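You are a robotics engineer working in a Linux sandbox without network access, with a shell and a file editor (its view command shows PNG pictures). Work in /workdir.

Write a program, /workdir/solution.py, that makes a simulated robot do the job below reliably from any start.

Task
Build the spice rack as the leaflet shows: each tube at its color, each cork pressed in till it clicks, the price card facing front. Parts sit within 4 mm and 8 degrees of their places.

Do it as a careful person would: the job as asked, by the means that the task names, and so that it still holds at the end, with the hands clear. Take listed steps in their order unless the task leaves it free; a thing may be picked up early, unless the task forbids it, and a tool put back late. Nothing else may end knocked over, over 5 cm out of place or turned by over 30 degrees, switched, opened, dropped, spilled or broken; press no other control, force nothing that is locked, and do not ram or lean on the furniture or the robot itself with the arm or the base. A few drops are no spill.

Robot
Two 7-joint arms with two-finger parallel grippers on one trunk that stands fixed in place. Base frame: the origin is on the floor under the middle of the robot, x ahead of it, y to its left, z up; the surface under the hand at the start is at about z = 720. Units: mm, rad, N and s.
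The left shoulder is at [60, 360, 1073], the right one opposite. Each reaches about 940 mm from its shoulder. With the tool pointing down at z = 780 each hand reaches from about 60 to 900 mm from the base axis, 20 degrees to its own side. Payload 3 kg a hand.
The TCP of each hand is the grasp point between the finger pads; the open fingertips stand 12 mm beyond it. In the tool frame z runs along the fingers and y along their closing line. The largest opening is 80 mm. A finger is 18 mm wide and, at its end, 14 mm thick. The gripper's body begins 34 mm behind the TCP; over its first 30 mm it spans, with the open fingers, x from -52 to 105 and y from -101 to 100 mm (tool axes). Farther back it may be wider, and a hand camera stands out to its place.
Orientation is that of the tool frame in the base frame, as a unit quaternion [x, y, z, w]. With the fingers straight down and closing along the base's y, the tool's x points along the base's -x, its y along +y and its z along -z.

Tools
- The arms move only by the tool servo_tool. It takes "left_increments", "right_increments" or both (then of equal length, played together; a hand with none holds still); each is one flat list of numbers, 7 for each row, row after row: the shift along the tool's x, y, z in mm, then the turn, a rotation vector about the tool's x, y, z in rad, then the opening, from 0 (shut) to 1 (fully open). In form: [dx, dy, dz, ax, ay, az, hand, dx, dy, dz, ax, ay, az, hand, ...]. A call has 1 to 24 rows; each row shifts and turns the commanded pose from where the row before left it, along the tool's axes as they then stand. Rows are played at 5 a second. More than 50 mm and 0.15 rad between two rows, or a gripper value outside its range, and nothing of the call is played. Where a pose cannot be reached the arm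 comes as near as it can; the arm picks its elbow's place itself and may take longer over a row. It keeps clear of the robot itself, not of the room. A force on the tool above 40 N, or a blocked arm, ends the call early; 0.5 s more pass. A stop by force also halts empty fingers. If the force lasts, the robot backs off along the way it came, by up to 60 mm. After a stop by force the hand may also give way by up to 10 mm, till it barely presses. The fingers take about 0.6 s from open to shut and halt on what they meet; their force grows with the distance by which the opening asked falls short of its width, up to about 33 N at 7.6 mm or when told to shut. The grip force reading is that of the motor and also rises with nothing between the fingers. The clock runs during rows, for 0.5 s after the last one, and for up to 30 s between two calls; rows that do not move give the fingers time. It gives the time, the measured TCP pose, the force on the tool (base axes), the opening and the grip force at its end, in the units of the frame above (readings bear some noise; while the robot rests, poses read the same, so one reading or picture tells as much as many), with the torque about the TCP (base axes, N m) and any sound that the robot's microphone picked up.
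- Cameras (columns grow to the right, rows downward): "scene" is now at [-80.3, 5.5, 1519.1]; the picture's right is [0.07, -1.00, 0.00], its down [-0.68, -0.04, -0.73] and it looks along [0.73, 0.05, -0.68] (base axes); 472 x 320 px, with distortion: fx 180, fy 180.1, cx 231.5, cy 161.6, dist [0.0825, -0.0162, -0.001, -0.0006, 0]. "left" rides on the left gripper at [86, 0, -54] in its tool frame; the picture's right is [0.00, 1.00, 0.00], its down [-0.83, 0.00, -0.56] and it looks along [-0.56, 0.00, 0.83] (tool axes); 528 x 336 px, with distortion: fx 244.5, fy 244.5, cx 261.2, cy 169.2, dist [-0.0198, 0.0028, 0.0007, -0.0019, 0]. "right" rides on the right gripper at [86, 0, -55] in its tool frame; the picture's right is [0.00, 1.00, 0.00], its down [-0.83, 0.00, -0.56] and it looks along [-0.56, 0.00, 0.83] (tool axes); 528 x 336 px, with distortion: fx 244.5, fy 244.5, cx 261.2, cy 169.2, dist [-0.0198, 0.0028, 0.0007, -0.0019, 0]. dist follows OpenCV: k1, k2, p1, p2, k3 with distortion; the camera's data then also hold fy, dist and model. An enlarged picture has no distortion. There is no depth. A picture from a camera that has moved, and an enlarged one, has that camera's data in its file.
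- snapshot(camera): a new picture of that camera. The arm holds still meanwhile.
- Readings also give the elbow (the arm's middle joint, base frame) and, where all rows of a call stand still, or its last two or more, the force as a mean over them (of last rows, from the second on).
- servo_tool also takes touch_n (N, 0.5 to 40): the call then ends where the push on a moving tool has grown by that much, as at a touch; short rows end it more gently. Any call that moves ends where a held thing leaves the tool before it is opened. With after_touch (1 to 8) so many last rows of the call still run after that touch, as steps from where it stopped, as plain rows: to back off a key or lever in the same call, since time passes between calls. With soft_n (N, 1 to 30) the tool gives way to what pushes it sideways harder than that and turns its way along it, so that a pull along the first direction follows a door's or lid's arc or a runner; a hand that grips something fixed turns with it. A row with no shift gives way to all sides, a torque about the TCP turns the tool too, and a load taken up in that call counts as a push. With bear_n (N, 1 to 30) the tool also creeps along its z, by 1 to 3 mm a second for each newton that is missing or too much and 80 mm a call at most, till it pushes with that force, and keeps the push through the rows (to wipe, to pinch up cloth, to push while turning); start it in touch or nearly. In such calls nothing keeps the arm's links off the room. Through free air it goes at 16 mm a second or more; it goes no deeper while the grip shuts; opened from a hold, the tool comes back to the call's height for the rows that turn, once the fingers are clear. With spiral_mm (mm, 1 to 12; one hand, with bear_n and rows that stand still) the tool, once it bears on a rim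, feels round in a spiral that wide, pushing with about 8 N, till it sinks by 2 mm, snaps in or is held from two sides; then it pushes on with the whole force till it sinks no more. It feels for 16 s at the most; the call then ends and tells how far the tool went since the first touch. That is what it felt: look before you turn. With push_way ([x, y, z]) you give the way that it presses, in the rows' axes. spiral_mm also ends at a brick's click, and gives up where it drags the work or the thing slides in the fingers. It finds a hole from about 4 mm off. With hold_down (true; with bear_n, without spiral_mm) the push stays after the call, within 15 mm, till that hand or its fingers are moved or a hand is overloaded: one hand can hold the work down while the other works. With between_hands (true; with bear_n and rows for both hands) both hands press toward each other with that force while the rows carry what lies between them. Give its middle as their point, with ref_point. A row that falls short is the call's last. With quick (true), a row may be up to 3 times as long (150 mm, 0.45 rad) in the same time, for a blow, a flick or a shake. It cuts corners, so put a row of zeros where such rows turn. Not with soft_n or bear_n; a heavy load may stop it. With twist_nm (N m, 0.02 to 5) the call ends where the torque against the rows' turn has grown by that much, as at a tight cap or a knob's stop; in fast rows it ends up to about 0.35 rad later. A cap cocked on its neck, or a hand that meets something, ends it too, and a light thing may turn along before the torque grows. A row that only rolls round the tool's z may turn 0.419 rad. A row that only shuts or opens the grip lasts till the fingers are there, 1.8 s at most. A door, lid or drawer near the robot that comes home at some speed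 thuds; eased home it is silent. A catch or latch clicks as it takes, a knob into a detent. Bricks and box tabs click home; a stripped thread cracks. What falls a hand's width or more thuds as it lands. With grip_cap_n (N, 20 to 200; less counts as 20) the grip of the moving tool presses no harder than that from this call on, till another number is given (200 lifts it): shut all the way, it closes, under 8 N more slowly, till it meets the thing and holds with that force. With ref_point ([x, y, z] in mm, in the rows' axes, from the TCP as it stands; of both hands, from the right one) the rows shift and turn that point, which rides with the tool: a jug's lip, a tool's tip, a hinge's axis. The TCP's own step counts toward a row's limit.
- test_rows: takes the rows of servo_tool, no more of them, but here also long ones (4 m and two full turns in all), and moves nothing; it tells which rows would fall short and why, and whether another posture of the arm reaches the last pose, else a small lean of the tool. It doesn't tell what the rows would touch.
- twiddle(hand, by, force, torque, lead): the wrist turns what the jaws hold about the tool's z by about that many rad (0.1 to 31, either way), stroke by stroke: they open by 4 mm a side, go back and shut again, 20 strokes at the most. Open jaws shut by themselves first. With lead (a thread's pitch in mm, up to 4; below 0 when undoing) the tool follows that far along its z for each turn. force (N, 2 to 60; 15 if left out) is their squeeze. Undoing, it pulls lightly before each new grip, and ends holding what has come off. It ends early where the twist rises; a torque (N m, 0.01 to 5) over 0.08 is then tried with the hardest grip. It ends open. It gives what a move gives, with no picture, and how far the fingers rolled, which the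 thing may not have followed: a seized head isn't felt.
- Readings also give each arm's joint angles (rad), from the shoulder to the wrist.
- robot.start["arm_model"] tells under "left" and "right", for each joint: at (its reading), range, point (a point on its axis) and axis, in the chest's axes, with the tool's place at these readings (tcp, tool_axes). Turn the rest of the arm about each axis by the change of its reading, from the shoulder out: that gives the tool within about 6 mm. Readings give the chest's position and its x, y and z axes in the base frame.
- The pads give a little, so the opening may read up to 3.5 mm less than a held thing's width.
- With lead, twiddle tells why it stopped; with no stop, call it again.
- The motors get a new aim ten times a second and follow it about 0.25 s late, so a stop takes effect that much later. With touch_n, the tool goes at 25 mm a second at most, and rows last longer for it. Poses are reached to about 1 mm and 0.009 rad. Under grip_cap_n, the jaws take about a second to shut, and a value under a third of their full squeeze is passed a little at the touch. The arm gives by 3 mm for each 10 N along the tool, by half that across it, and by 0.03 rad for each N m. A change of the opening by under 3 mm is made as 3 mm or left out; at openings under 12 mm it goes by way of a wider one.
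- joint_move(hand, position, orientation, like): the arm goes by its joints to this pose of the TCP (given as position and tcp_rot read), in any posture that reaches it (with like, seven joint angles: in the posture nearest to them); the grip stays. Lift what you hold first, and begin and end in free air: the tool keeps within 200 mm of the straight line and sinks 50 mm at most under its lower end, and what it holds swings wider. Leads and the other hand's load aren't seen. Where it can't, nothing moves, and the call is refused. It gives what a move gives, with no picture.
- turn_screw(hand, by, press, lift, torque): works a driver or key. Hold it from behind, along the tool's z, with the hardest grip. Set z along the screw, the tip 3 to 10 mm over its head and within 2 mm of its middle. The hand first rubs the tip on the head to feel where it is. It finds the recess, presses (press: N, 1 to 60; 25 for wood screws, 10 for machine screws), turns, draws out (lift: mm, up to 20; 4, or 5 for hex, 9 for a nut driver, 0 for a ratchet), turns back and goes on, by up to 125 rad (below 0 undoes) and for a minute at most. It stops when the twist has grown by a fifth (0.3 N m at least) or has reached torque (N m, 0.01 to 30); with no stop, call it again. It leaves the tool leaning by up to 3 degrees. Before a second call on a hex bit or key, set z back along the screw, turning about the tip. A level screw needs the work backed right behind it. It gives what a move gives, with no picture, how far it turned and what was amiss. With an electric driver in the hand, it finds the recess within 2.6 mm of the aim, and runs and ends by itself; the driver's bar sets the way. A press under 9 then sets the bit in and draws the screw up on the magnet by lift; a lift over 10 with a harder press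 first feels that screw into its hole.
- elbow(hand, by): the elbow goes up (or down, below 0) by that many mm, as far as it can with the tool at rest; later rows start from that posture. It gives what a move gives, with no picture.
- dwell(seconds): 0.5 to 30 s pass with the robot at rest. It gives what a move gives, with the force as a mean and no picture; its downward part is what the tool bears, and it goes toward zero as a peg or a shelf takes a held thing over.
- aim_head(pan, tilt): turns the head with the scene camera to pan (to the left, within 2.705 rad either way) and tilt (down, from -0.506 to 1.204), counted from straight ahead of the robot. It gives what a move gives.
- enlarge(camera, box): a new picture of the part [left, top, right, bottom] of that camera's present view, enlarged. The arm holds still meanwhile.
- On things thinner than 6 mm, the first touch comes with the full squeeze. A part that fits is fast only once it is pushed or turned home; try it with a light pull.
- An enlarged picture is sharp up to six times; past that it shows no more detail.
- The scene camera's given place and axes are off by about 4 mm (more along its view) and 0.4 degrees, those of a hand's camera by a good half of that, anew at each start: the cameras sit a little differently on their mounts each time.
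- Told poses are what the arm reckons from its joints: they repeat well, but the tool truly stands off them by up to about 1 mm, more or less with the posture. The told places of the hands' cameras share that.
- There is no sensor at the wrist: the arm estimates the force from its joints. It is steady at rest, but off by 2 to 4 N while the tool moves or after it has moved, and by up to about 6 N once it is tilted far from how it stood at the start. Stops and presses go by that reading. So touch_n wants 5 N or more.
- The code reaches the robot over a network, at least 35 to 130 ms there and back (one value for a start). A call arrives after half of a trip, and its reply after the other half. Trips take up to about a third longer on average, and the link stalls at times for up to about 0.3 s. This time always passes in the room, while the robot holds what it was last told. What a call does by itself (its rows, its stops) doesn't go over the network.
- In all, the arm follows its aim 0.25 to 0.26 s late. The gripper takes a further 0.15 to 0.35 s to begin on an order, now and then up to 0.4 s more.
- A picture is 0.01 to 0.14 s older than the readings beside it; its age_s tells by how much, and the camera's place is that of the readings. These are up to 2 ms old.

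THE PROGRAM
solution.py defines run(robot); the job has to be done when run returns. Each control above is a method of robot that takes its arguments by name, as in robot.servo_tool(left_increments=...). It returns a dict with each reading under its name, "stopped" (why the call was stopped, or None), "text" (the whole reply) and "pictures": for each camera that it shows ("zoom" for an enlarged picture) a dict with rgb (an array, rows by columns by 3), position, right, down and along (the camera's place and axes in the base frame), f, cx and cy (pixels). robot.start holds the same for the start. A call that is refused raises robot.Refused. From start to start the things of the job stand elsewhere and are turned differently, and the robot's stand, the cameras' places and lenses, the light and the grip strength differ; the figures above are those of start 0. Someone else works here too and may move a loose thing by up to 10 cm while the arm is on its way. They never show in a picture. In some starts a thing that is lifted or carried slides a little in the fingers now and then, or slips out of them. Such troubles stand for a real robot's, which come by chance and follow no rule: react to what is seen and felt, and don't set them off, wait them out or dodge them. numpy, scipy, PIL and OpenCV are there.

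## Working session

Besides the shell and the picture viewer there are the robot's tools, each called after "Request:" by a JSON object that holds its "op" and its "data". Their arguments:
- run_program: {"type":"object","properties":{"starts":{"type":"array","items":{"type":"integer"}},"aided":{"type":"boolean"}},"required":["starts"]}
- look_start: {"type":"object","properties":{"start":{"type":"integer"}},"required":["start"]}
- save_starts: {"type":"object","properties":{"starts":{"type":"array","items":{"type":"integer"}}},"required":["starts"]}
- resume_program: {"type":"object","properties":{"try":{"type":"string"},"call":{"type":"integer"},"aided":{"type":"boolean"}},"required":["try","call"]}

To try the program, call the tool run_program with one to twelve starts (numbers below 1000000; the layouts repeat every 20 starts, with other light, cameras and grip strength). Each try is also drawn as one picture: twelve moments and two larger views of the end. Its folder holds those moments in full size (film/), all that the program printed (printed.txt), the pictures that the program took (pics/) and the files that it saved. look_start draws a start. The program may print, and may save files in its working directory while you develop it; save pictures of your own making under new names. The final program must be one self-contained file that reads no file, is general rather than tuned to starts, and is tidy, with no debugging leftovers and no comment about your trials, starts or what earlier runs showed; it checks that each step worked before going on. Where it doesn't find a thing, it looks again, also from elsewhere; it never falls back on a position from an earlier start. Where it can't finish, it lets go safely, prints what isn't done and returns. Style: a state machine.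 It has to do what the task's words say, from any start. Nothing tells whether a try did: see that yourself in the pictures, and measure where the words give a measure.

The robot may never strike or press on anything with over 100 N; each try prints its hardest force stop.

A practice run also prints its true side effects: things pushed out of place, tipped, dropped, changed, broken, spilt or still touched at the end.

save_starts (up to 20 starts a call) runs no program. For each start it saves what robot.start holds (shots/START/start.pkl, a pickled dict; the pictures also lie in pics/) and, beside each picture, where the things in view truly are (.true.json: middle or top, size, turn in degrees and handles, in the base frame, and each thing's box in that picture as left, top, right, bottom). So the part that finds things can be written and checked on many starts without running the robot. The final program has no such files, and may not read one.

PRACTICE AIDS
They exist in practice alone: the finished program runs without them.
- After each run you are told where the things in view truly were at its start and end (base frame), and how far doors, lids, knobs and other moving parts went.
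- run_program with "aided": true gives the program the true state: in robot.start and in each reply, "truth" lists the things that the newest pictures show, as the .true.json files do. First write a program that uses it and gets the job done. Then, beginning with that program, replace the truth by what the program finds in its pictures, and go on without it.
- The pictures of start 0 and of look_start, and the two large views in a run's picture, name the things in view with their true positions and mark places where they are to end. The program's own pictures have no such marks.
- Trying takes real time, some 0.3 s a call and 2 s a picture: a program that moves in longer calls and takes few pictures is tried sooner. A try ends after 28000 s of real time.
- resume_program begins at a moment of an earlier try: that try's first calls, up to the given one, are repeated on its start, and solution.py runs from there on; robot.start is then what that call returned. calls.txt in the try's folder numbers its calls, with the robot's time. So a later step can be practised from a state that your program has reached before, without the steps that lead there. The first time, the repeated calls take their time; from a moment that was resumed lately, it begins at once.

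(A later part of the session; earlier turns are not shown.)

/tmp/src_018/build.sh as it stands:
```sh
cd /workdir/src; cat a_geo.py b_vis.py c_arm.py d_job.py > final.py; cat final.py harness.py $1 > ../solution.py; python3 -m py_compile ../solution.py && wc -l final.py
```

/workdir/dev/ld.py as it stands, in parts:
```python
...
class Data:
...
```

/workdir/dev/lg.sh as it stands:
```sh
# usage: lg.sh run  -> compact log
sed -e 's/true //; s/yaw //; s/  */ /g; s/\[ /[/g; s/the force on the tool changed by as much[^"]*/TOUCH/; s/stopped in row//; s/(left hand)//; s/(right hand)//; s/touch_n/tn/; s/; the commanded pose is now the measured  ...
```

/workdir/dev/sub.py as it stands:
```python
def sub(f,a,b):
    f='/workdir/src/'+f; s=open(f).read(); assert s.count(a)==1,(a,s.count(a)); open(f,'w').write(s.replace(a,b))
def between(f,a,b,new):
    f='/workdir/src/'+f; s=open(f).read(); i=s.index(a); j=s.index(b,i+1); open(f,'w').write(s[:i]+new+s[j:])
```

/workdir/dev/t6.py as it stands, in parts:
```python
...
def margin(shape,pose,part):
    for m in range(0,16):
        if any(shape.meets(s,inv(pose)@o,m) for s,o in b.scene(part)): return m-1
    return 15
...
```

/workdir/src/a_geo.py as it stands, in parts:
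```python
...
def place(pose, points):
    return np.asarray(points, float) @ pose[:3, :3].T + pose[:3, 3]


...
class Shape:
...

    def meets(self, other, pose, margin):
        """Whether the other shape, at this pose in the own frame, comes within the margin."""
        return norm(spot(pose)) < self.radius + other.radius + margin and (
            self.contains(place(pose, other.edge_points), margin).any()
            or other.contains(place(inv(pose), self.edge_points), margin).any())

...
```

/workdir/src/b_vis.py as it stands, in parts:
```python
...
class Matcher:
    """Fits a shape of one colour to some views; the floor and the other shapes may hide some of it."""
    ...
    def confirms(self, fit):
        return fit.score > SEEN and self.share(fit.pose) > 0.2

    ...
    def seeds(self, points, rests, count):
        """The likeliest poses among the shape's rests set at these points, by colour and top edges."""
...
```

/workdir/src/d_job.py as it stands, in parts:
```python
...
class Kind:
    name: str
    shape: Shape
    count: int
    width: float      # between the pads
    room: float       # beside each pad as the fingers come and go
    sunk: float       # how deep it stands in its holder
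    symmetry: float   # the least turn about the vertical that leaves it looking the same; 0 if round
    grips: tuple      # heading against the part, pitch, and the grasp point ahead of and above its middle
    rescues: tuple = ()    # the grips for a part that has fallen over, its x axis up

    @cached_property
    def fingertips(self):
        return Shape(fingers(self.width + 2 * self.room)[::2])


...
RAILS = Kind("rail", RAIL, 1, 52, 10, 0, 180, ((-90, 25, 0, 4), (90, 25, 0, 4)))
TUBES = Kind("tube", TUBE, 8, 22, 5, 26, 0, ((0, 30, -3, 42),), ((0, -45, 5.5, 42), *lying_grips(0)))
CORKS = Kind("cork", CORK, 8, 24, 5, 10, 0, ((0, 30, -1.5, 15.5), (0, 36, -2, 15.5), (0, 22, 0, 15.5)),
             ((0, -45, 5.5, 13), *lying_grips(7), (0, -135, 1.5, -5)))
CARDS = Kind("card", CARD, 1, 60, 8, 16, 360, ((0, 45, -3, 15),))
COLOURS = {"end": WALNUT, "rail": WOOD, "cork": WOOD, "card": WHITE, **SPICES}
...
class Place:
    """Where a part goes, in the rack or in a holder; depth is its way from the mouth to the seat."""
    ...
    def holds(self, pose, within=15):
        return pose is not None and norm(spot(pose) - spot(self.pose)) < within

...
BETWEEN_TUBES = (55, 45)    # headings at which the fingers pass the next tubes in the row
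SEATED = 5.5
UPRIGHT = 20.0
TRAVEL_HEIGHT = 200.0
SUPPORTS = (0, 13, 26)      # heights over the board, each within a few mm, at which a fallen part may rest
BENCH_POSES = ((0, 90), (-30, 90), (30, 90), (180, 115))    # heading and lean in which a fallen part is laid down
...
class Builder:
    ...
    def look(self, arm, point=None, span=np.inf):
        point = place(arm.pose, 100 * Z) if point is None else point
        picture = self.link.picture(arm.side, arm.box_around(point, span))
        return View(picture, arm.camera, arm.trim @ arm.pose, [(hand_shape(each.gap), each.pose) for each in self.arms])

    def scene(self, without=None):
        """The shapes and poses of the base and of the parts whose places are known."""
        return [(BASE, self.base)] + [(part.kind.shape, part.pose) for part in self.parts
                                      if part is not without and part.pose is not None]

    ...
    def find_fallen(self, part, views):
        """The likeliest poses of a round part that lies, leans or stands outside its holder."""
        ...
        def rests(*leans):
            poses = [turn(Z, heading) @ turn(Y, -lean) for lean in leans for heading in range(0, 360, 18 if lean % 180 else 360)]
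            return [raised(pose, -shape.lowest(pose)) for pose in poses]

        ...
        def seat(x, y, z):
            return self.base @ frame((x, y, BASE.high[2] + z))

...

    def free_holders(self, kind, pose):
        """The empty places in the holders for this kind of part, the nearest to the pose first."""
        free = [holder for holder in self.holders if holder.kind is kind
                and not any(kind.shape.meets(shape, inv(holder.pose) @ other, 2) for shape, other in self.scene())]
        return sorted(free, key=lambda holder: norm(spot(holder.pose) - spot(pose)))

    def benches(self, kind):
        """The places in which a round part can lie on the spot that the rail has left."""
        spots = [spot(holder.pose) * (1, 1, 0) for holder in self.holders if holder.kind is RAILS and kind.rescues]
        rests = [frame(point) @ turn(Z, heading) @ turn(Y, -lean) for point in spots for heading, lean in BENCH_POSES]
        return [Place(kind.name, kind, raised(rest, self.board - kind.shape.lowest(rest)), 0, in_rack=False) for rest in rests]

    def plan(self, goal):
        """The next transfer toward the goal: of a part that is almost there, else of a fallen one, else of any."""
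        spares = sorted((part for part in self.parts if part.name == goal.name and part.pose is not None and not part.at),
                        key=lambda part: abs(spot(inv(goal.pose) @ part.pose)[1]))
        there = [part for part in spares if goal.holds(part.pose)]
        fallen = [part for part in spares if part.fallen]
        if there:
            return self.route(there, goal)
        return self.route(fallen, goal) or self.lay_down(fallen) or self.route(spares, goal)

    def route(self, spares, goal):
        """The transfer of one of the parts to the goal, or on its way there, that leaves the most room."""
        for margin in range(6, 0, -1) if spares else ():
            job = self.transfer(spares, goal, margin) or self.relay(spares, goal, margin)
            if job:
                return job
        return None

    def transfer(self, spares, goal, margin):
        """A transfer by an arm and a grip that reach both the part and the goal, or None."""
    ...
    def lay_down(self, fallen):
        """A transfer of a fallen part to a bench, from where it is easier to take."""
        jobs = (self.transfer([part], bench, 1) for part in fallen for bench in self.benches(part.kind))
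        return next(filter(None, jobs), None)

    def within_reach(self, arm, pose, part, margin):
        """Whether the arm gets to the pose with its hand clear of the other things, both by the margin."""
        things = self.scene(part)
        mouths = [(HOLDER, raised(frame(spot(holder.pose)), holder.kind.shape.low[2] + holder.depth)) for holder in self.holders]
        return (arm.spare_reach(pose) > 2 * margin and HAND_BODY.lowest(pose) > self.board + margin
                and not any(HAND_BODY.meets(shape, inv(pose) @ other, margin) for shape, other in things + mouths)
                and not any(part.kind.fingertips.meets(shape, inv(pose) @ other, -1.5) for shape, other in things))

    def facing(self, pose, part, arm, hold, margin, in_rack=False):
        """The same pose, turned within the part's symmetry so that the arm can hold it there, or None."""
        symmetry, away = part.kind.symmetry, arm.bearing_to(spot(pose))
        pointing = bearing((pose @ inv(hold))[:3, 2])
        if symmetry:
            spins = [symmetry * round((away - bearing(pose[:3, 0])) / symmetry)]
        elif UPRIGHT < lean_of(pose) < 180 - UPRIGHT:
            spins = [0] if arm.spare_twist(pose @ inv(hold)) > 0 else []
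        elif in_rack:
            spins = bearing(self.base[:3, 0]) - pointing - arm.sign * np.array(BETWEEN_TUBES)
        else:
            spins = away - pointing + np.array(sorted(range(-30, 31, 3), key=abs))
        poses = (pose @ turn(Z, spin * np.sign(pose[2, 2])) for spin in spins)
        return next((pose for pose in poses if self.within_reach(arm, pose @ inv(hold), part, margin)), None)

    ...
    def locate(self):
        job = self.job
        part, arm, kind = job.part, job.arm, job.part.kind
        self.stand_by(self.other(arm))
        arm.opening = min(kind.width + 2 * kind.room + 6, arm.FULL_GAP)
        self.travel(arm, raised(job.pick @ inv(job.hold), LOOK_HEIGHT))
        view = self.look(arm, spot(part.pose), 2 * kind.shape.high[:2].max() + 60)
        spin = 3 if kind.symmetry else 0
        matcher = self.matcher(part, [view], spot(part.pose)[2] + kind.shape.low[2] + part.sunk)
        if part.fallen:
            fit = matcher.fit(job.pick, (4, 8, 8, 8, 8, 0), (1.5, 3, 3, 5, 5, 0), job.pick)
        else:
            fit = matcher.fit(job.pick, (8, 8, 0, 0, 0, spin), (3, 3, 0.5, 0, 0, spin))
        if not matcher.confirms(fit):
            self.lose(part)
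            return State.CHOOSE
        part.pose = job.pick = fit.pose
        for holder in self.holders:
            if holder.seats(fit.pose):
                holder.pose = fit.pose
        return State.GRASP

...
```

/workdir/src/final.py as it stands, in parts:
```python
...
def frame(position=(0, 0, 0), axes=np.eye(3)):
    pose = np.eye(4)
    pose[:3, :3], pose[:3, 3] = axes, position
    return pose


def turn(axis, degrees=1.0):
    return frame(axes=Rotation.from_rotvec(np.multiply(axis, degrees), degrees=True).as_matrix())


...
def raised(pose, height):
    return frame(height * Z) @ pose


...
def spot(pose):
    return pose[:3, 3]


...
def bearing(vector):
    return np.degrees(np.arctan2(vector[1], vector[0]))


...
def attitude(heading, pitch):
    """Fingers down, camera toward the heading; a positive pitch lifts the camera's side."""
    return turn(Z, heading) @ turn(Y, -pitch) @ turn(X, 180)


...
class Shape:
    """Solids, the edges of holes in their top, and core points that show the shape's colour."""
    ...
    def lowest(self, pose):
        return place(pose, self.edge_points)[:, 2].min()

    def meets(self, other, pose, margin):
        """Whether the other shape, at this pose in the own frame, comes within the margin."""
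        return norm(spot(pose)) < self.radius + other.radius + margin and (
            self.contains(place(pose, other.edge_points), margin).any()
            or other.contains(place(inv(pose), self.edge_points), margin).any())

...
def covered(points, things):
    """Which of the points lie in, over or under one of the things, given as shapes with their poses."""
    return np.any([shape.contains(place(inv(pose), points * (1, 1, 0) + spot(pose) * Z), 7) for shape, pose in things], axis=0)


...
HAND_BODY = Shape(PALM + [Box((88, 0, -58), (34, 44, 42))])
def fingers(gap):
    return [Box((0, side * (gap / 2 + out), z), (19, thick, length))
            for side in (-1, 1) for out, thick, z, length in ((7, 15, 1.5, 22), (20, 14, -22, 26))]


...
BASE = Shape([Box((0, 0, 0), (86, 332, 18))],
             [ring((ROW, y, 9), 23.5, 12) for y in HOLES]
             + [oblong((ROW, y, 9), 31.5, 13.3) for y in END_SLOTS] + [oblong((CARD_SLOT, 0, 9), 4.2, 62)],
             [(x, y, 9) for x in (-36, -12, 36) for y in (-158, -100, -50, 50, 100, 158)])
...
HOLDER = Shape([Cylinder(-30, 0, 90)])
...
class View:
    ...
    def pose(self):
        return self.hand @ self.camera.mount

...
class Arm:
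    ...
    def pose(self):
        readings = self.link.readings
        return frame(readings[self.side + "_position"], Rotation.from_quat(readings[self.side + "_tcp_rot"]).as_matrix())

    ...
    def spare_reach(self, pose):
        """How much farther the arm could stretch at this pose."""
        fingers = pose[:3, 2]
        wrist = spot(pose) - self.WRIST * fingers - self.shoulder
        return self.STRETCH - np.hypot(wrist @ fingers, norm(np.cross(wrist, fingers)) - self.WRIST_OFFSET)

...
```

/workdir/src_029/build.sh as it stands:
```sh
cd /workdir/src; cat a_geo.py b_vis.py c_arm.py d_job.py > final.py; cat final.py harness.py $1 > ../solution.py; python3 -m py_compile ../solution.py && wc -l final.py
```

```bash
cd /workdir; cat > /tmp/a.py <<'EOF'
__name__='x'
exec(open('dev/t6.py').read())
for p,g in list(zip(b.parts,b.places))[:19]: p.pose,p.at=g.pose,g
def mg(S,T,part):
    for m in np.arange(-6,12,0.5):
        if any(S.meets(s,inv(T)@o,m) for s,o in b.scene(part)): return m-.5
    return 12
arm=b.arms[0]
for idx,grips in ((13,[(30,-1.5,15.5),(30,-4.5,12.5),(-45,5.5,13),(-45,8.5,12.5),(-45,3,15),(-45,5.5,15.5)]),(5,[(30,-3,42),(-45,5.5,42),(-45,5.5,46)])):
  part=b.parts[idx]; part.pose=None; goal=b.places[idx]
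  if idx==5:
    for p in b.parts[11:19]: p.pose=None
  for pitch,ahead,above in grips:
    hold=inv(frame((ahead,0,above))@attitude(0,pitch)); out=[]
    for h in (40,45,50,55,60,65,70,75,80):
        pointing=bearing((goal.pose@inv(hold))[:3,2]); seat=goal.pose@turn(Z,-pointing-h); T=seat@inv(hold)
        out.append(f"{h}:{mg(part.kind.fingertips,T,part)}/{mg(Shape(fingers(part.kind.width)[::2]),T,part)}/{mg(HAND_BODY,T,part)}")
    print(part.name,pitch,ahead,above,*out)
EOF
python3 /tmp/a.py
```

```text
cork 30 -1.5 15.5 40:-2.0/-2.0/12 45:-1.5/-1.5/12 50:0.5/0.5/12 55:2.0/1.5/12 60:3.5/1.5/12 65:5.0/1.5/12 70:5.5/1.5/12 75:5.0/1.5/12 80:5.5/1.5/12
cork 30 -4.5 12.5 40:-4.5/-4.0/12 45:-2.5/-2.5/12 50:-1.0/-1.0/12 55:1.0/1.0/12 60:2.0/0.5/12 65:2.5/1.0/12 70:4.0/1.0/12 75:5.0/0.5/11.0 80:5.5/1.0/11.0
cork -45 5.5 13 40:-5.5/-5.0/9.0 45:-4.0/-3.5/9.5 50:-2.5/-2.5/9.0 55:-1.0/-1.0/9.0 60:0.0/0.0/4.5 65:1.0/0.5/-1.5 70:2.5/0.5/-3.5 75:3.5/0.5/-4.0 80:4.5/0.5/-4.5
cork -45 8.5 12.5 40:-6.5/-6.5/8.5 45:-6.5/-6.0/9.0 50:-5.0/-4.5/9.0 55:-3.5/-3.5/8.5 60:-2.0/-2.5/5.0 65:-1.0/-1.5/-1.0 70:0.0/-0.5/-4.0 75:1.5/0.5/-4.0 80:3.5/1.0/-4.0
cork -45 3 15 40:-2.0/-2.0/10.5 45:-0.5/-0.5/10.5 50:1.0/1.0/10.5 55:2.0/1.0/9.5 60:2.5/1.5/4.5 65:3.5/1.0/-1.0 70:5.0/1.0/-1.5 75:5.0/1.5/-3.0 80:5.5/1.0/-4.0
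cork -45 5.5 15.5 40:-3.5/-3.0/10.5 45:-2.0/-2.0/11.0 50:-0.5/-0.5/10.5 55:0.5/0.5/10.5 60:2.0/1.5/5.0 65:2.5/1.5/1.0 70:3.5/1.5/-1.0 75:4.5/1.5/-2.5 80:5.5/1.5/-2.5
green 30 -3 42 40:-5.0/-4.5/8.5 45:-3.0/-3.0/9.0 50:-1.0/-1.0/10.0 55:0.5/0.5/9.0 60:2.5/2.5/7.0 65:3.5/3.5/4.5 70:4.5/4.5/4.0 75:5.0/5.0/4.5 80:5.5/5.5/4.5
green -45 5.5 42 40:-6.5/-6.5/2.0 45:-6.0/-6.0/2.0 50:-4.0/-4.0/1.5 55:-2.5/-2.5/2.5 60:-0.5/-0.5/-3.5 65:1.0/0.5/-5.5 70:2.0/2.0/-6.5 75:3.0/3.0/-6.5 80:4.0/4.0/-6.5
green -45 5.5 46 40:-5.0/-6.0/4.5 45:-4.0/-4.0/4.5 50:-4.0/-4.0/4.5 55:-2.5/-2.5/4.0 60:-0.5/-0.5/-2.5 65:1.0/0.5/-5.5 70:2.5/2.0/-6.5 75:3.5/3.5/-6.5 80:4.5/4.5/-6.5
```

```bash
cd /workdir; python3 dev/t6.py > /tmp/plan_old.txt; cat > /tmp/e.py <<'EOF'
exec(open('dev/sub.py').read())
between('d_job.py','    def within_reach','    def facing','''    def within_reach(self, arm, pose, part, margin):
        """Whether the arm gets to the pose with its hand clear of the other things, both by the margin."""
        things = self.scene(part)
        mouths = [(HOLDER, raised(frame(spot(holder.pose)), holder.kind.shape.low[2] + holder.depth)) for holder in self.holders]
        leeway = margin / 2 - 3.5    # the fingers' corners are rounder than their shape, and they feel their way
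        return (arm.spare_reach(pose) > 2 * margin and HAND_BODY.lowest(pose) > self.board + margin
                and not any(HAND_BODY.meets(shape, inv(pose) @ other, margin) for shape, other in things + mouths)
                and not any(part.kind.fingertips.meets(shape, inv(pose) @ other, leeway) for shape, other in things))

''')
sub('d_job.py','jobs = (self.transfer([part], bench, 1) for part in fallen for bench in self.benches(part.kind))',
 'jobs = (self.transfer([part], bench, margin)\n                for margin in MARGINS[::2] for part in fallen for bench in self.benches(part.kind))')
sub('d_job.py','for margin in range(6, 0, -1) if spares else ():','for margin in MARGINS if spares else ():')
sub('d_job.py','SEATED = 5.5\n','MARGINS = (6, 5, 4, 3, 2, 1)\nSEATED = 5.5\n')
sub('d_job.py','((0, -45, 5.5, 13), *lying','((0, -45, 5.5, 14), *lying')
sub('d_job.py','''        view = self.look(arm, spot(part.pose), 2 * kind.shape.high[:2].max() + 60)
        spin = 3 if kind.symmetry else 0
        matcher = self.matcher(part, [view], spot(part.pose)[2] + kind.shape.low[2] + part.sunk)
        if part.fallen:
            fit = matcher.fit(job.pick, (4, 8, 8, 8, 8, 0), (1.5, 3, 3, 5, 5, 0), job.pick)
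        else:
            fit''','''        if part.fallen:
            matcher = self.matcher(part, [self.look(each, spot(part.pose), 2 * kind.shape.radius + 50) for each in self.arms])
            fit = matcher.fit(job.pick, (4, 8, 8, 8, 8, 0), (3, 3, 3, 5, 5, 0), job.pick)
        else:
            view = self.look(arm, spot(part.pose), 2 * kind.shape.high[:2].max() + 60)
            matcher = self.matcher(part, [view], spot(part.pose)[2] + kind.shape.low[2] + part.sunk)
            spin = 3 if kind.symmetry else 0
            fit''')
EOF
python3 /tmp/e.py; sh src/build.sh x_res.py; python3 dev/t6.py > /tmp/plan_new.txt; cat /tmp/plan_new.txt; diff <(cut -c1-130 /tmp/plan_old.txt | sed 's/ [0-9.]*s$//') <(cut -c1-130 /tmp/plan_new.txt| sed 's/ [0-9.]*s$//')
```

```text
1423 final.py
end    left  [672. 305. 767.] -> [824. -82. 772.] pitch 40 reach 273 12 body 15 15 fingers 15 15 0.0s
end    left  [672. 375. 767.] -> [824. 222. 772.] pitch 12 reach 224 63 body 14 7 fingers 15 15 0.0s
rail   left  [677.  70. 745.] -> [824.  70. 801.] pitch 25 reach 138 11 body 15 15 fingers 15 15 0.0s
yellow left  [857. 393. 779.] -> [824. 189. 785.] pitch 30 reach 93 87 body 7 15 fingers -1 6 0.0s
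red    left  [767. 341. 779.] -> [824. 155. 785.] pitch 30 reach 182 82 body 15 9 fingers 0 0 0.0s
green  left  [857. 289. 779.] -> [824. 121. 785.] pitch 30 reach 91 75 body 7 9 fingers -1 0 0.0s
cream  left  [767. 445. 779.] -> [824.  87. 785.] pitch 30 reach 177 66 body 15 9 fingers -1 0 0.0s
brown  left  [767. 289. 779.] -> [824.  53. 785.] pitch 30 reach 179 56 body 13 9 fingers 15 0 0.0s
pink   left  [857. 341. 779.] -> [824.  19. 785.] pitch 30 reach 94 44 body 15 9 fingers 15 0 0.0s
black  left  [767. 393. 779.] -> [824. -15. 785.] pitch 30 reach 181 32 body 15 9 fingers 15 0 0.0s
purple left  [857. 445. 779.] -> [824. -49. 785.] pitch 30 reach 89 18 body 15 9 fingers 15 0 0.0s
cork   left  [ 747. -155.  744.] -> [824. 189. 837.] pitch 36 reach 26 98 body 6 15 fingers 4 5 0.1s
cork   right [ 812. -155.  744.] -> [ 747. -155.  744.] pitch 30 reach 95 150 body 6 6 fingers 5 7 0.4s
cork   left  [ 747. -155.  744.] -> [824. 155. 837.] pitch 36 reach 26 93 body 6 15 fingers 4 3 0.1s
cork   right [ 747. -207.  744.] -> [ 747. -155.  744.] pitch 30 reach 166 150 body 8 6 fingers 5 15 0.4s
cork   left  [ 747. -155.  744.] -> [824. 121. 837.] pitch 36 reach 26 86 body 6 12 fingers 15 3 0.1s
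cork   right [ 812. -207.  744.] -> [824.  87. 837.] pitch 36 reach 113 13 body 8 15 fingers 5 2 0.0s
cork   right [ 747. -259.  744.] -> [824.  53. 837.] pitch 30 reach 176 18 body 12 15 fingers 6 2 0.0s
cork   right [ 812. -259.  744.] -> [824.  19. 837.] pitch 30 reach 115 32 body 14 15 fingers 5 2 0.0s
cork   right [ 747. -311.  744.] -> [824. -15. 837.] pitch 30 reach 181 45 body 15 15 fingers 15 2 0.0s
cork   right [ 812. -311.  744.] -> [824. -49. 837.] pitch 30 reach 120 57 body 15 15 fingers 15 2 0.0s
card   right [ 667. -175.  754.] -> [782.  70. 760.] pitch 45 reach 243 47 body 15 7 fingers 15 12 0.0s
State.INSPECT
```

```bash
cd /workdir; sh dev/lg.sh 030_start29 | grep "==" | cut -c1-100; echo '{"run":"030_start29","done":3,"until":7,"drops":[[3,[700,215,795],30,35],[4,[800,250,905],0,0],[5,[810,330,905],0,3],[6,[785,150,905],0,0]]}' > res.json
```

```text
== end left -> [824. -81.7 771.6] call 30 t50
== end left -> [824.2 -81.8 771.6] call 77 t151
== end left -> [824.4 222.2 771.6] call 97 t182
== rail left -> [824.3 70.2 800.6] call 121 t214
== rail left -> [824.3 70.3 800.6] call 170 t311
== yellow left -> [824.4 189.3 784.6] call 190 t343
== red left -> [824.4 155.3 784.6] call 215 t384
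== green left -> [824.3 121.3 784.6] call 236 t417
== green left -> [824.4 121.3 784.6] call 284 t496
== cream left -> [824.4 87.3 784.6] call 307 t535
== brown left -> [824.4 53.3 784.6] call 331 t570
== pink left -> [824.4 19.3 784.6] call 355 t604
== black left -> [824.4 -14.7 784.6] call 376 t638
== purple left -> [824.3 -48.7 784.6] call 398 t672
== cork left -> [824.5 189.3 836.6] call 422 t708
== cork right -> [746.8 -155.2 743.5] call 440 t737
== cork left -> [824.5 155.3 836.6] call 462 t770
== cork right -> [746.9 -155.8 742.8] call 486 t812
== cork left -> [824.4 121.3 836.6] call 505 t844
== cork right -> [824.4 87.3 836.6] call 529 t885
== cork right -> [824.4 53.3 836.6] call 549 t924
== cork right -> [824.4 19.3 836.6] call 567 t953
== cork right -> [824.4 -14.7 836.6] call 586 t983
== cork right -> [824.3 -48.7 836.6] call 607 t1015
== card right -> [782.4 70.3 759.6] call 625 t1045
== card right -> [782.1 70.4 759.6] call 673 t1132
```

Request:
{"op": "resume_program", "data": {"try": "030_start29", "call": 190, "aided": true}}

```text
start 29: the program ran to its end; ended at 1663 s after 516 calls; force stops 0; side effects: none; picture: runs/033_start29/film.png
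truly, at the start (base frame, mm): dark rack end middle [672.0, 305.0, 767.0], turned -90.0 degrees; dark rack end middle [672.0, 375.0, 767.0], turned -90.0 degrees; holed rack rail middle [677.0, 70.0, 745.0], turned -90.0 degrees; yellow turmeric tube middle [857.0, 393.0, 779.0], turned -90.0 degrees; red paprika tube middle [767.0, 341.0, 779.0], turned -90.0 degrees; green matcha tube middle [857.0, 289.0, 779.0], turned -90.0 degrees; cream garlic tube middle [767.0, 445.0, 779.0], turned -90.0 degrees; brown cacao tube middle [767.0, 289.0, 779.0], turned -90.0 degrees; pink rock salt tube middle [857.0, 341.0, 779.0], turned -90.0 degrees; black nigella tube middle [767.0, 393.0, 779.0], turned -90.0 degrees; purple beet tube middle [857.0, 445.0, 779.0], turned -90.0 degrees; spice price card middle [667.0, -175.0, 754.0], turned -90.0 degrees; cork stopper middle [747.0, -155.0, 744.0], turned 90.0 degrees; cork stopper middle [747.0, -207.0, 744.0], turned 90.0 degrees; cork stopper middle [747.0, -259.0, 744.0], turned 90.0 degrees; cork stopper middle [747.0, -311.0, 744.0], turned 90.0 degrees
truly, at the end (base frame, mm): dark rack end middle [824.0, -81.0, 772.0], turned -90.0 degrees; dark rack end middle [824.0, 223.0, 772.0], turned -90.0 degrees; holed rack rail middle [824.0, 71.0, 801.0], turned -90.0 degrees; yellow turmeric tube middle [673.0, 10.0, 740.0], turned 96.0 degrees; red paprika tube middle [824.0, 156.0, 785.0], turned -144.0 degrees; green matcha tube middle [800.0, 251.0, 779.0], turned -85.0 degrees; cream garlic tube middle [823.0, 88.0, 785.0], turned -152.0 degrees; brown cacao tube middle [823.0, 54.0, 785.0], turned -134.0 degrees; pink rock salt tube middle [824.0, 20.0, 785.0], turned -124.0 degrees; black nigella tube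 middle [767.0, 393.0, 779.0], turned -90.0 degrees; purple beet tube middle [857.0, 445.0, 779.0], turned -90.0 degrees; spice price card middle [667.0, -175.0, 754.0], turned -90.0 degrees; cork stopper middle [747.0, -155.0, 744.0], turned 90.0 degrees; cork stopper middle [747.0, -207.0, 744.0], turned 90.0 degrees; cork stopper middle [747.0, -259.0, 744.0], turned 90.0 degrees; cork stopper middle [747.0, -311.0, 744.0], turned 90.0 degrees
align: lost
grasp: the fingers met something at the tube
align: lost
align: lost
align: lost
locate: the left hand does not reach [779. 151. 929.]
not done: yellow, green, black, purple, cork, cork, cork, cork, cork, cork, cork, cork, card
```

```bash
cd /workdir; sh dev/lg.sh 033_start29 | grep -v "v\[[0-9]*, [0-9]*, [0-9]*" | cut -c1-200
```

```text
== yellow left -> [824.3 189.3 784.6] from [857.3 392.9 778.7] grip 30 call 0 t343
 fit0 TUBE v[0] s=0.52/0.66 at [857.3 393.1 778.8] d [-0. 0.2 0.1] [0. 0. 0.] [857.0, 393.0, 779.0] -90.0 tilt 0 err [0.3 0.1 -0.2] 0.3s
 INJECT drop [700, 215, 795] 30 35
 recover -> CHOOSE call 18
 RACK moved 0.2 to [812.3 70.4 737.6] 
 STRAY yellow [716.2 218.3 739.5] lean 91 head -150 [729.0, 226.0, 740.0] -59.0 tilt 90 err [-12.8 -7.7 -0.5]
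 search -> CHOOSE call 38
== yellow left -> [677.3 70.6 739.6] from [716.2 218.3 739.5] grip 45 call 38 t420
 fit15 TUBE v[9, 10] s=0.55/0.82 at [715. 217.2 740.9] d [1.4 -0.3 1.6] [0.3 1.4 0. ] [729.0, 226.0, 740.0] -59.0 tilt 90 err [-14. -8.8 0.9] 0.7s
 #44 t461 l {'tn': 10} [678.4, 196.6, 756.3] F[0.9, 1.2, 1.9] gap 37.8 [" 10 : TOUCH"]
 TROUBLE grasp the fingers met something at the tube call 44
 recover -> CHOOSE call 46
 RACK moved 0.1 to [812.4 70.4 737.6] 
 STRAY yellow [728.9 225.1 739.6] lean 89 head 30 [729.0, 226.0, 740.0] -59.0 tilt 90 err [-0.1 -0.9 -0.4]
 search -> CHOOSE call 70
== yellow left -> [677.3 70.6 739.6] from [728.9 225.1 739.6] grip 110 call 70 t523
 fit30 TUBE v[19, 20] s=0.62/0.85 at [730. 226.4 739.5] d [-0.2 -0.5 1.6] [0.3 -0.9 0. ] [729.0, 226.0, 740.0] -59.0 tilt 90 err [1. 0.4 -0.5] 0.6s
 fit31 TUBE v[21, 22] s=0.49/0.84 at [679.5 71.4 765.4] d [-1.7 0.2 -1.3] [-0. -0. 0.] [679.0, 71.0, 766.0] 90.0 tilt 90 err [0.5 0.4 -0.6] 0.4s
 fit32 TUBE v[21, 22] s=0.48/0.84 at [679.5 71.5 765.3] d [-1.8 0.2 -1.2] [-0. 0.4 0. ] [679.0, 71.0, 766.0] 90.0 tilt 90 err [0.5 0.5 -0.7] 0.3s
 hold [-4.2 0.2 3.6] pitch 110.0 -> INSERT
 insert -> RELEASE short 0.8 clicked False [676.0, 70.0, 740.0] 90.0 tilt 90 err [1.2 0.4 0.4]
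 verify BAD
 RACK moved 0.2 to [812.6 70.2 737.6] 
 STRAY yellow [677.7 70.8 740. ] lean 90 head -180 [676.0, 71.0, 740.0] 90.0 tilt 90 err [1.7 -0.2 -0. ]
 search -> CHOOSE call 108
== yellow left -> [677.3 70.6 739.6] from [677.7 70.8 740. ] grip 45 call 108 t618
 fit47 TUBE v[31, 32] s=0.57/0.92 at [676. 70.3 739. ] d [-1. -0.5 1.7] [0. 1.6 0. ] [676.0, 71.0, 740.0] 90.0 tilt 90 err [0. -0.7 -1. ] 0.7s
 #118 UNWIND left [-0.016, -0.222, 0.079, 2.405, 0.019, 0.956, 0.044] None
 fit48 TUBE v[33, 34] s=0.81/0.86 at [675.5 71. 765.8] d [-0.7 0.1 -2.9] [0. -0. -0.] [678.0, 71.0, 765.0] 89.0 tilt 91 err [-2.5 -0. 0.8] 0.5s
 fit49 TUBE v[33, 34] s=0.82/0.87 at [674.9 71. 765.5] d [-2.2 0.1 -2.4] [0. 1.6 -0. ] [678.0, 71.0, 765.0] 89.0 tilt 91 err [-3.1 -0. 0.5] 0.4s
 hold [25.2 0.1 30.6] pitch 45.0 -> INSERT
 insert -> RELEASE short 2.5 clicked False [679.0, 71.0, 741.0] 89.0 tilt 91 err [-1.9 -0.5 1.1]
 verify BAD
 #132 UNWIND left [0.019, -0.222, 0.045, 2.407, 0.009, 0.955, 0.058] None
 RACK moved 0.0 to [812.6 70.2 737.6] 
 STRAY yellow [681.5 70.6 740.7] lean 89 head 180 [680.0, 71.0, 740.0] 90.0 tilt 90 err [1.5 -0.4 0.7]
 search -> CHOOSE call 151
== yellow left -> [677.3 70.6 739.6] from [681.5 70.6 740.7] grip 45 call 151 t729
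 fit64 TUBE v[43, 44] s=0.59/0.91 at [679.9 70.5 739.4] d [-1.4 -0.2 1.6] [0.4 1.6 0. ] [680.0, 71.0, 740.0] 90.0 tilt 90 err [-0.1 -0.5 -0.6] 0.7s
 fit65 TUBE v[45, 46] s=0.81/0.87 at [674.6 70.7 766.5] d [-0.3 0.6 -3.3] [-0. -0. 0.] [677.0, 71.0, 765.0] 89.0 tilt 91 err [-2.4 -0.3 1.5] 0.5s
 fit66 TUBE v[45, 46] s=0.83/0.87 at [674.4 70.7 766.2] d [-1.4 0.5 -2.6] [-0. 1.4 0. ] [677.0, 71.0, 765.0] 89.0 tilt 91 err [-2.6 -0.3 1.2] 0.4s
 hold [25.6 0.6 30.1] pitch 45.0 -> INSERT
 insert -> RELEASE short 3.2 clicked False [680.0, 71.0, 741.0] 88.0 tilt 92 err [-2.7 -0. 1.8]
 verify BAD
 RACK moved 0.1 to [812.6 70.4 737.6] 
 STRAY yellow [682.1 74.8 741.2] lean 90 head 179 [680.0, 75.0, 740.0] 89.0 tilt 90 err [2.1 -0.2 1.2]
 search -> CHOOSE call 186
== yellow left -> [677.3 70.6 739.6] from [682.1 74.8 741.2] grip 45 call 186 t818
 fit81 TUBE v[55, 56] s=0.57/0.98 at [679.9 74.3 739.1] d [-2.1 -0.5 2.2] [0.1 1.8 0. ] [680.0, 75.0, 740.0] 89.0 tilt 90 err [-0.1 -0.7 -0.9] 0.8s
 fit82 TUBE v[57, 58] s=0.80/0.86 at [673.9 70.6 766.6] d [-0.7 0.2 -3.6] [-0. 0. -0.] [677.0, 71.0, 766.0] 88.0 tilt 92 err [-3.1 -0.4 0.6] 0.5s
 fit83 TUBE v[57, 58] s=0.82/0.88 at [673.9 70.6 766.2] d [-2.1 0.2 -2.5] [-0. 1.8 0. ] [677.0, 71.0, 766.0] 88.0 tilt 92 err [-3.1 -0.4 0.2] 0.4s
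 hold [24.9 0.2 30.1] pitch 45.0 -> INSERT
 insert -> RELEASE short 2.8 clicked False [681.0, 71.0, 741.0] 88.0 tilt 92 err [-3.4 -0.4 1.4]
 verify BAD
 RACK moved 0.2 to [812.3 70.5 737.6] 
 STRAY yellow [683.2 76.2 741.6] lean 90 head -180 [681.0, 76.0, 740.0] 91.0 tilt 90 err [2.2 0.2 1.6]
 search -> CHOOSE call 225
== yellow left -> [677.3 70.6 739.6] from [683.2 76.2 741.6] grip 45 call 225 t927
 fit98 TUBE v[67, 68] s=0.59/0.89 at [681.3 75.6 738.9] d [-2.7 -0.5 1.9] [0. 1.9 0. ] [681.0, 76.0, 740.0] 91.0 tilt 90 err [0.3 -0.4 -1.1] 0.7s
 fit99 TUBE v[69, 70] s=0.77/0.86 at [675.1 70.4 765.6] d [-0.3 0. -2.5] [0. -0. -0.] [677.0, 71.0, 765.0] 83.0 tilt 91 err [-1.9 -0.6 0.6] 0.5s
 fit100 TUBE v[69, 70] s=0.83/0.86 at [674.6 70.4 765.3] d [-2.1 0. -1.7] [0. 2. -0.] [677.0, 71.0, 765.0] 83.0 tilt 91 err [-2.4 -0.6 0.3] 0.4s
 hold [26.1 0. 31. ] pitch 47.0 -> INSERT
 insert -> RELEASE short 1.7 clicked False [680.0, 71.0, 741.0] 90.0 tilt 90 err [-2.7 -0.8 0.3]
 verify BAD
 RACK moved 0.2 to [812.4 70.3 737.6] 
 STRAY yellow [681. 70.9 740.1] lean 91 head -180 [679.0, 71.0, 740.0] 90.0 tilt 90 err [2. -0.1 0.1]
 search -> CHOOSE call 263
== yellow left -> [677.3 70.6 739.6] from [681. 70.9 740.1] grip 45 call 263 t1016
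 fit115 TUBE v[79, 80] s=0.08/0.01 at [691. 61.8 741.2] d [1. -9.2 -9.9] [6.2 1. -0.1] [673.0, 10.0, 740.0] 96.0 tilt 90 err [18. 51.8 1.2] 0.7s
 RACK moved 0.1 to [812.4 70.4 737.6] 
 STRAY yellow [673.2 10. 741.1] lean 91 head -174 [673.0, 10.0, 740.0] 96.0 tilt 90 err [0.2 0. 1.1]
 search -> CHOOSE call 287
== red left -> [824.4 155.4 784.6] from [767.3 341.4 778.7] grip 30 call 287 t1094
 fit130 TUBE v[89] s=0.52/0.53 at [767.3 341.2 778.7] d [0. -0.2 -0. ] [0. 0. -0.] [767.0, 341.0, 779.0] -90.0 tilt 0 err [0.3 0.2 -0.3] 0.4s
 fit132 TUBE v[91, 92] s=0.59/0.61 at [823.7 155.7 878.7] d [-0.7 0.1 0.8] [0. -0. 0.] [824.0, 156.0, 880.0] -144.0 tilt 0 err [-0.3 -0.3 -1.3] 1.0s
 fit133 TUBE v[91, 92] s=0.59/0.61 at [823.7 155.7 878.8] d [-0.7 0.1 0.8] [0. -0. 0.] [824.0, 156.0, 880.0] -144.0 tilt 0 err [-0.3 -0.3 -1.2] 0.6s
 hold [-19.3 0.1 38.2] pitch 30.0 -> INSERT
 #305 t1156 l {'tn': 7.0} [823.2, 158.0, 826.5] F[2.1, 0.3, 1.2] gap 21.4 [" 3 : TOUCH"]
 insert -> RELEASE short -0.8 clicked False [824.0, 156.0, 785.0] -144.0 tilt 0 err [0.4 -0.1 -1.2]
 fit134 TUBE v[93, 94] s=0.59/0.68 at [824. 155.9 784.1] d [-0.4 0.5 -5.5] [0.2 0.2 0. ] [824.0, 156.0, 785.0] -144.0 tilt 0 err [-0. -0.1 -0.9] 1.0s
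 verify OK
== green left -> [824.4 121.4 784.6] from [857.3 288.7 778.7] grip 30 call 309 t1159
 fit135 TUBE v[95] s=0.47/0.45 at [857.1 289. 778.8] d [-0.2 0.2 0.1] [0. 0. 0.] [857.0, 289.0, 779.0] -90.0 tilt 0 err [0.1 -0. -0.2] 0.5s
 INJECT drop [800, 250, 905] 0 0
 #323 t1184 l {} [798.1, 249.9, 947.2] F[1.2, 0.2, 1.3] gap 70.2 ['heard: thud']
 recover -> CHOOSE call 325
 RACK moved 0.1 to [812.4 70.3 737.6] 
 STRAY yellow [673.2 10. 741.1] lean 91 head -174 [673.0, 10.0, 740.0] 96.0 tilt 90 err [0.2 0. 1.1]
 STRAY green [800.8 250.4 778.6] lean 180 head 69 [800.0, 251.0, 779.0] -85.0 tilt 0 err [0.8 -0.6 -0.4]
 search -> CHOOSE call 344
== cream left -> [824.4 87.3 784.6] from [767.4 445. 778.7] grip 30 call 344 t1227
 fit150 TUBE v[104] s=0.56/0.89 at [767.2 445.3 778.8] d [-0.2 0.3 0.1] [0. 0. -0.] [767.0, 445.0, 779.0] -90.0 tilt 0 err [0.2 0.3 -0.2] 0.3s
 fit152 TUBE v[106, 107] s=0.48/0.95 at [823.9 87.2 879.1] d [-0.5 0.3 0.6] [-0.1 -0. -0.1] [824.0, 87.0, 880.0] -152.0 tilt 1 err [-0.1 0.2 -0.9] 0.7s
 fit153 TUBE v[106, 107] s=0.48/0.95 at [823.9 87.3 879.2] d [-0.4 0.3 0.6] [-0.1 -0.1 -0.1] [824.0, 87.0, 880.0] -152.0 tilt 1 err [-0.1 0.3 -0.8] 0.5s
 hold [-18.5 0.4 37.9] pitch 30.0 -> INSERT
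 insert -> RELEASE short -0.6 clicked False [824.0, 88.0, 785.0] -152.0 tilt 1 err [-0.1 -0.2 -1. ]
 fit154 TUBE v[108, 109] s=0.54/0.87 at [823.2 87.9 784.2] d [-1.1 0.6 -5.4] [-0. -0.2 0. ] [823.0, 88.0, 785.0] -152.0 tilt 0 err [0.2 -0.1 -0.8] 0.5s
 verify OK
== brown left -> [824.3 53.3 784.6] from [767.2 289.3 778.7] grip 30 call 365 t1291
 fit155 TUBE v[110] s=0.50/0.44 at [767.3 288.9 778.7] d [0.2 -0.4 0. ] [0. 0. 0.] [767.0, 289.0, 779.0] -90.0 tilt 0 err [0.3 -0.1 -0.3] 0.3s
 INJECT drop [810, 330, 905] 0 3
 #379 t1320 l {} [809.6, 330.0, 945.6] F[1.3, 0.9, 1.4] gap 69.9 ['heard: thud']
 recover -> CHOOSE call 381
 RACK moved 0.2 to [812.4 70.6 737.6] 
 STRAY yellow [673.2 10. 741.1] lean 91 head -174 [673.0, 10.0, 740.0] 96.0 tilt 90 err [0.2 0. 1.1]
 STRAY green [800.8 250.4 778.6] lean 180 head 69 [800.0, 251.0, 779.0] -85.0 tilt 0 err [0.8 -0.6 -0.4]
 STRAY brown [809.2 330.7 804.1] lean 2 head -129 [808.0, 330.0, 805.0] -85.0 tilt 0 err [1.2 0.7 -0.9]
 search -> CHOOSE call 404
== brown left -> [824.4 53.6 784.6] from [809.2 330.7 804.1] grip 30 call 404 t1380
 fit170 TUBE v[119] s=0.38/0.49 at [809.4 330.6 804.2] d [0.2 -0.1 0.1] [0. -0. -0.] [808.0, 330.0, 805.0] -85.0 tilt 0 err [1.4 0.6 -0.8] 0.4s
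 fit172 TUBE v[121, 122] s=0.50/0.61 at [823.5 53.9 879.2] d [-0.9 0.4 0. ] [-0.1 0. -0.1] [823.0, 54.0, 881.0] -134.0 tilt 1 err [0.5 -0.1 -1.8] 0.7s
 fit173 TUBE v[121, 122] s=0.53/0.63 at [823.1 54.2 879.6] d [-0.5 0.4 -0.1] [-0.2 -1.1 -0.1] [823.0, 54.0, 881.0] -134.0 tilt 1 err [0.1 0.2 -1.4] 0.5s
 hold [-20.1 0.5 37.5] pitch 30.0 -> INSERT
 insert -> RELEASE short -1.4 clicked False [824.0, 54.0, 785.0] -134.0 tilt 1 err [-0.4 -0.6 -1.8]
 fit174 TUBE v[123, 124] s=0.58/0.67 at [823.3 54.1 783.9] d [-1.1 0.5 -5.7] [0.1 0. -0. ] [823.0, 54.0, 785.0] -134.0 tilt 0 err [0.3 0.1 -1.1] 0.6s
 verify OK
== pink left -> [824.4 19.6 784.6] from [857.5 340.8 778.7] grip 30 call 427 t1442
 fit175 TUBE v[125] s=0.49/0.87 at [857.3 340.9 778.7] d [-0.2 0.1 0. ] [0. 0. -0.] [857.0, 341.0, 779.0] -90.0 tilt 0 err [0.3 -0.1 -0.3] 0.3s
 INJECT drop [785, 150, 905] 0 0
 #441 t1472 l {} [782.0, 150.5, 946.4] F[0.9, 1.0, 1.1] gap 69.8 ['heard: thud']
 recover -> CHOOSE call 443
 RACK moved 0.6 to [812.5 70. 737.6] 
 STRAY yellow [673.2 10. 741.1] lean 91 head -174 [673.0, 10.0, 740.0] 96.0 tilt 90 err [0.2 0. 1.1]
 STRAY green [800.8 250.4 778.6] lean 180 head 69 [800.0, 251.0, 779.0] -85.0 tilt 0 err [0.8 -0.6 -0.4]
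 STRAY pink [783.9 150.2 797.8] lean 180 head -131 [783.0, 151.0, 797.0] -85.0 tilt 0 err [0.9 -0.8 0.8]
 search -> CHOOSE call 462
== pink left -> [677.3 70.6 739.6] from [783.9 150.2 797.8] grip 90 call 462 t1514
 TROUBLE locate the left hand does not reach [779. 151. 929.] call 465
 recover -> CHOOSE call 467
 #469 UNWIND left [-0.035, -0.22, 0.098, 2.403, 0.028, 0.956, 0.047] None
 RACK moved 0.5 to [812.4 70.4 737.6] 
 STRAY yellow [673.2 10. 741.1] lean 91 head -174 [673.0, 10.0, 740.0] 96.0 tilt 90 err [0.2 0. 1.1]
 STRAY green [800.8 250.4 778.6] lean 180 head 69 [800.0, 251.0, 779.0] -85.0 tilt 0 err [0.8 -0.6 -0.4]
 STRAY pink [783.7 150.5 797. ] lean 0 head -131 [783.0, 151.0, 797.0] -85.0 tilt 0 err [0.7 -0.5 0. ]
 search -> CHOOSE call 488
== pink left -> [824.4 19.4 784.6] from [783.7 150.5 797. ] grip 30 call 488 t1596
 fit204 TUBE v[142] s=0.46/0.85 at [783.6 150.5 797.1] d [-0.1 -0.1 0. ] [-0. 0. 0.] [783.0, 151.0, 797.0] -85.0 tilt 0 err [0.6 -0.5 0.1] 0.4s
 fit206 TUBE v[144, 145] s=0.52/0.90 at [823.9 19.4 877.9] d [-1. 0.1 1.3] [-0. -0. -0.] [824.0, 20.0, 879.0] -124.0 tilt 0 err [-0.1 -0.6 -1.1] 0.8s
 fit207 TUBE v[144, 145] s=0.52/0.90 at [823.9 19.3 877.8] d [-1.2 0.1 1.4] [-0. 0.2 -0. ] [824.0, 20.0, 879.0] -124.0 tilt 0 err [-0.1 -0.7 -1.2] 0.5s
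 hold [-20.1 0.1 38.6] pitch 30.0 -> INSERT
 #507 t1651 l {'tn': 7.0} [823.4, 22.0, 827.1] F[1.7, 0.9, 2.7] gap 21.1 [" 3 : TOUCH"]
 insert -> RELEASE short -1.0 clicked False [824.0, 20.0, 785.0] -124.0 tilt 0 err [0.2 0.4 -1.4]
 fit208 TUBE v[146, 147] s=0.58/0.81 at [824.3 20.4 784. ] d [-0.1 1. -5.6] [0.2 -0.3 -0. ] [824.0, 20.0, 785.0] -124.0 tilt 0 err [0.3 0.4 -1. ] 0.7s
 verify OK
end 1662.8 calls 514
```

```bash
cd /workdir; cat > /tmp/e.py <<'EOF'
exec(open('dev/sub.py').read())
between('d_job.py','    def find_fallen','    def find_lost','''    def find_fallen(self, part, views):
        """The likeliest poses of a round part that lies, leans or stands outside its holder."""
        shape, known = part.kind.shape, self.scene()
        matcher = Matcher(shape, COLOURS[part.name], views, others=known)
        ground = self.ground[~covered(self.ground, known[1:])]
        points = np.vstack([ground + (self.board + support) * Z for support in SUPPORTS])
        feet = [spot(seed) - spot(rests[0]) for rests in (shape.rests(90), shape.rests(0))
                for seed in matcher.seeds(points, rests, 6)]
        feet = [foot for index, foot in enumerate(feet) if all(norm(foot - other) > 15 for other in feet[:index])]
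        starts = [frame(foot) @ rest for foot in feet for lean in part.kind.leans for rest in shape.rests(lean)]
        guesses = [matcher.guesses(start, frame(spot(start)), (9, 9, 6, 0, 0, 0), 1, grid=3)[0] for start in starts]
        fits = [matcher.fit(guess.pose, (4, 2, 4, 10, 16, 0), (4, 3, 3, 6, 6, 0), guess.pose, count=1)
                for guess in sorted(guesses, key=lambda guess: -guess.score)[:8]]
        return [fit.pose for fit in fits if matcher.confirms(fit) and not covered(spot(fit.pose), known[1:])
                and not shape.meets(BASE, inv(fit.pose) @ self.base, -5)]

''')
EOF
grep -n "def seeds" -A8 src/b_vis.py; python3 - <<'EOF'
exec(open('/workdir/dev/ld.py').read())
D=Data('033_start29')
print([(i,p['state']) for i,p in enumerate(D.pics) if p['state']=='search' and D.pics[i-1]['state']!='search'])
EOF
```

```text
214:    def seeds(self, points, rests, count):
215-        """The likeliest poses among the shape's rests set at these points, by colour and top edges."""
216-        middle = np.mean(place(rests[0], self.shape.core), axis=0)
217-        looks = [(view, view.sees(points + middle, self.others)) for view in self.views]
218-        witnesses = sum(seen.astype(float) for _, seen in looks) + 0.05
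219-        found = []
220-        for rest in rests:
221-            core, share = place(rest, self.shape.core), np.zeros(len(points))
222-            for view, seen in looks:
[(1, 'search'), (11, 'search'), (23, 'search'), (35, 'search'), (47, 'search'), (59, 'search'), (71, 'search'), (81, 'search'), (96, 'search'), (111, 'search'), (126, 'search')]
```

```bash
cd /workdir; cat > /tmp/e.py <<'EOF'
exec(open('dev/sub.py').read())
between('d_job.py','    def find_fallen','    def find_lost','''    def find_fallen(self, part, views):
        """The likeliest poses of a round part that lies, leans or stands outside its holder."""
        shape, known = part.kind.shape, self.scene()
        matcher = Matcher(shape, COLOURS[part.name], views, others=known)

        def rests(lean):
            return [shape.resting(heading, lean) for heading in range(0, 360, 18 if lean % 180 else 360)]

        ground = self.ground[~covered(self.ground, known[1:])]
        points = np.vstack([ground + (self.board + support) * Z for support in SUPPORTS])
        feet = [shape.foot(seed) for lean in (90, 0) for seed in matcher.seeds(points, rests(lean), 6)]
        feet = [foot for index, foot in enumerate(feet) if all(norm(foot - other) > 12 for other in feet[:index])]
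        starts = [frame(foot) @ rest for lean in part.kind.leans for rest in rests(lean) for foot in feet]
        guesses = [matcher.guesses(start, frame(spot(start)), (9, 9, 6, 0, 0, 0), 1, grid=3)[0] for start in starts]
        fits = [matcher.fit(guess.pose, (4, 2, 4, 10, 16, 0), (4, 3, 3, 6, 6, 0), guess.pose, count=1)
                for guess in sorted(guesses, key=lambda guess: -guess.score)[:8]]
        return [fit.pose for fit in fits if matcher.confirms(fit) and not covered(spot(fit.pose), known[1:])
                and not shape.meets(BASE, inv(fit.pose) @ self.base, -5)]

''')
sub('a_geo.py','''    def meets(self, other, pose, margin):''','''    def foot(self, pose):
        """The point under the first solid's middle, on what the shape rests on."""
        return place(pose, self.solids[0].centre) * (1, 1, 0) + self.lowest(pose) * Z

    def resting(self, heading, lean):
        """A pose with its foot at the origin."""
        pose = turn(Z, heading) @ turn(Y, -lean)
        return frame(-self.foot(pose)) @ pose

    def meets(self, other, pose, margin):''')
sub('d_job.py','''    rescues: tuple = ()    # the grips for a part that has fallen over, its x axis up
''','''    leans: tuple = ()      # in which a round part comes to rest after a fall
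    rescues: tuple = ()    # the grips for a part that has fallen over, its x axis up
''')
sub('d_job.py','''((0, 30, -3, 42),), ((0, -45''','''((0, 30, -3, 42),),
             (0, 90), ((0, -45''')
sub('d_job.py','''             ((0, -45, 5.5, 14), *lying''','''             (0, 62, 90, 180), ((0, -45, 5.5, 14), *lying''')
between('d_job.py','    def free_holders','    def plan','''    def benches(self, kind):
        """The places in which a round part can stand or lie where the rail has been."""
        spots = [spot(holder.pose) for holder in self.holders if holder.kind is RAILS and kind.leans]
        poses = [frame((x, y + aside, self.board)) @ kind.shape.resting(heading, lean)
                 for x, y, _ in spots for aside, heading, lean in BENCH_POSES]
        return [Place(kind.name, kind, pose, 0, in_rack=False) for pose in poses]

    def free_places(self, part, near):
        """Where the part can be put down: empty holders, the nearest first, then benches."""
        holders = sorted((holder for holder in self.holders if holder.kind is part.kind and not holder.holds(part.pose)),
                         key=lambda holder: norm(spot(holder.pose) - spot(near)))
        return [each for each in holders + self.benches(part.kind)
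                if not any(part.kind.shape.meets(shape, inv(each.pose) @ pose, 2) for shape, pose in self.scene(part))]

''')
EOF
python3 /tmp/e.py; grep -n "free_holders\|BENCH_POSES" src/d_job.py
```

```text
122:BENCH_POSES = ((0, 90), (-30, 90), (30, 90), (180, 115))    # heading and lean in which a fallen part is laid down
375:                 for x, y, _ in spots for aside, heading, lean in BENCH_POSES]
417:        onward = (holder for holder in self.free_holders(goal.kind, goal.pose)
670:        for holder in self.free_holders(job.part.kind, job.grasped) + self.benches(job.part.kind):
```

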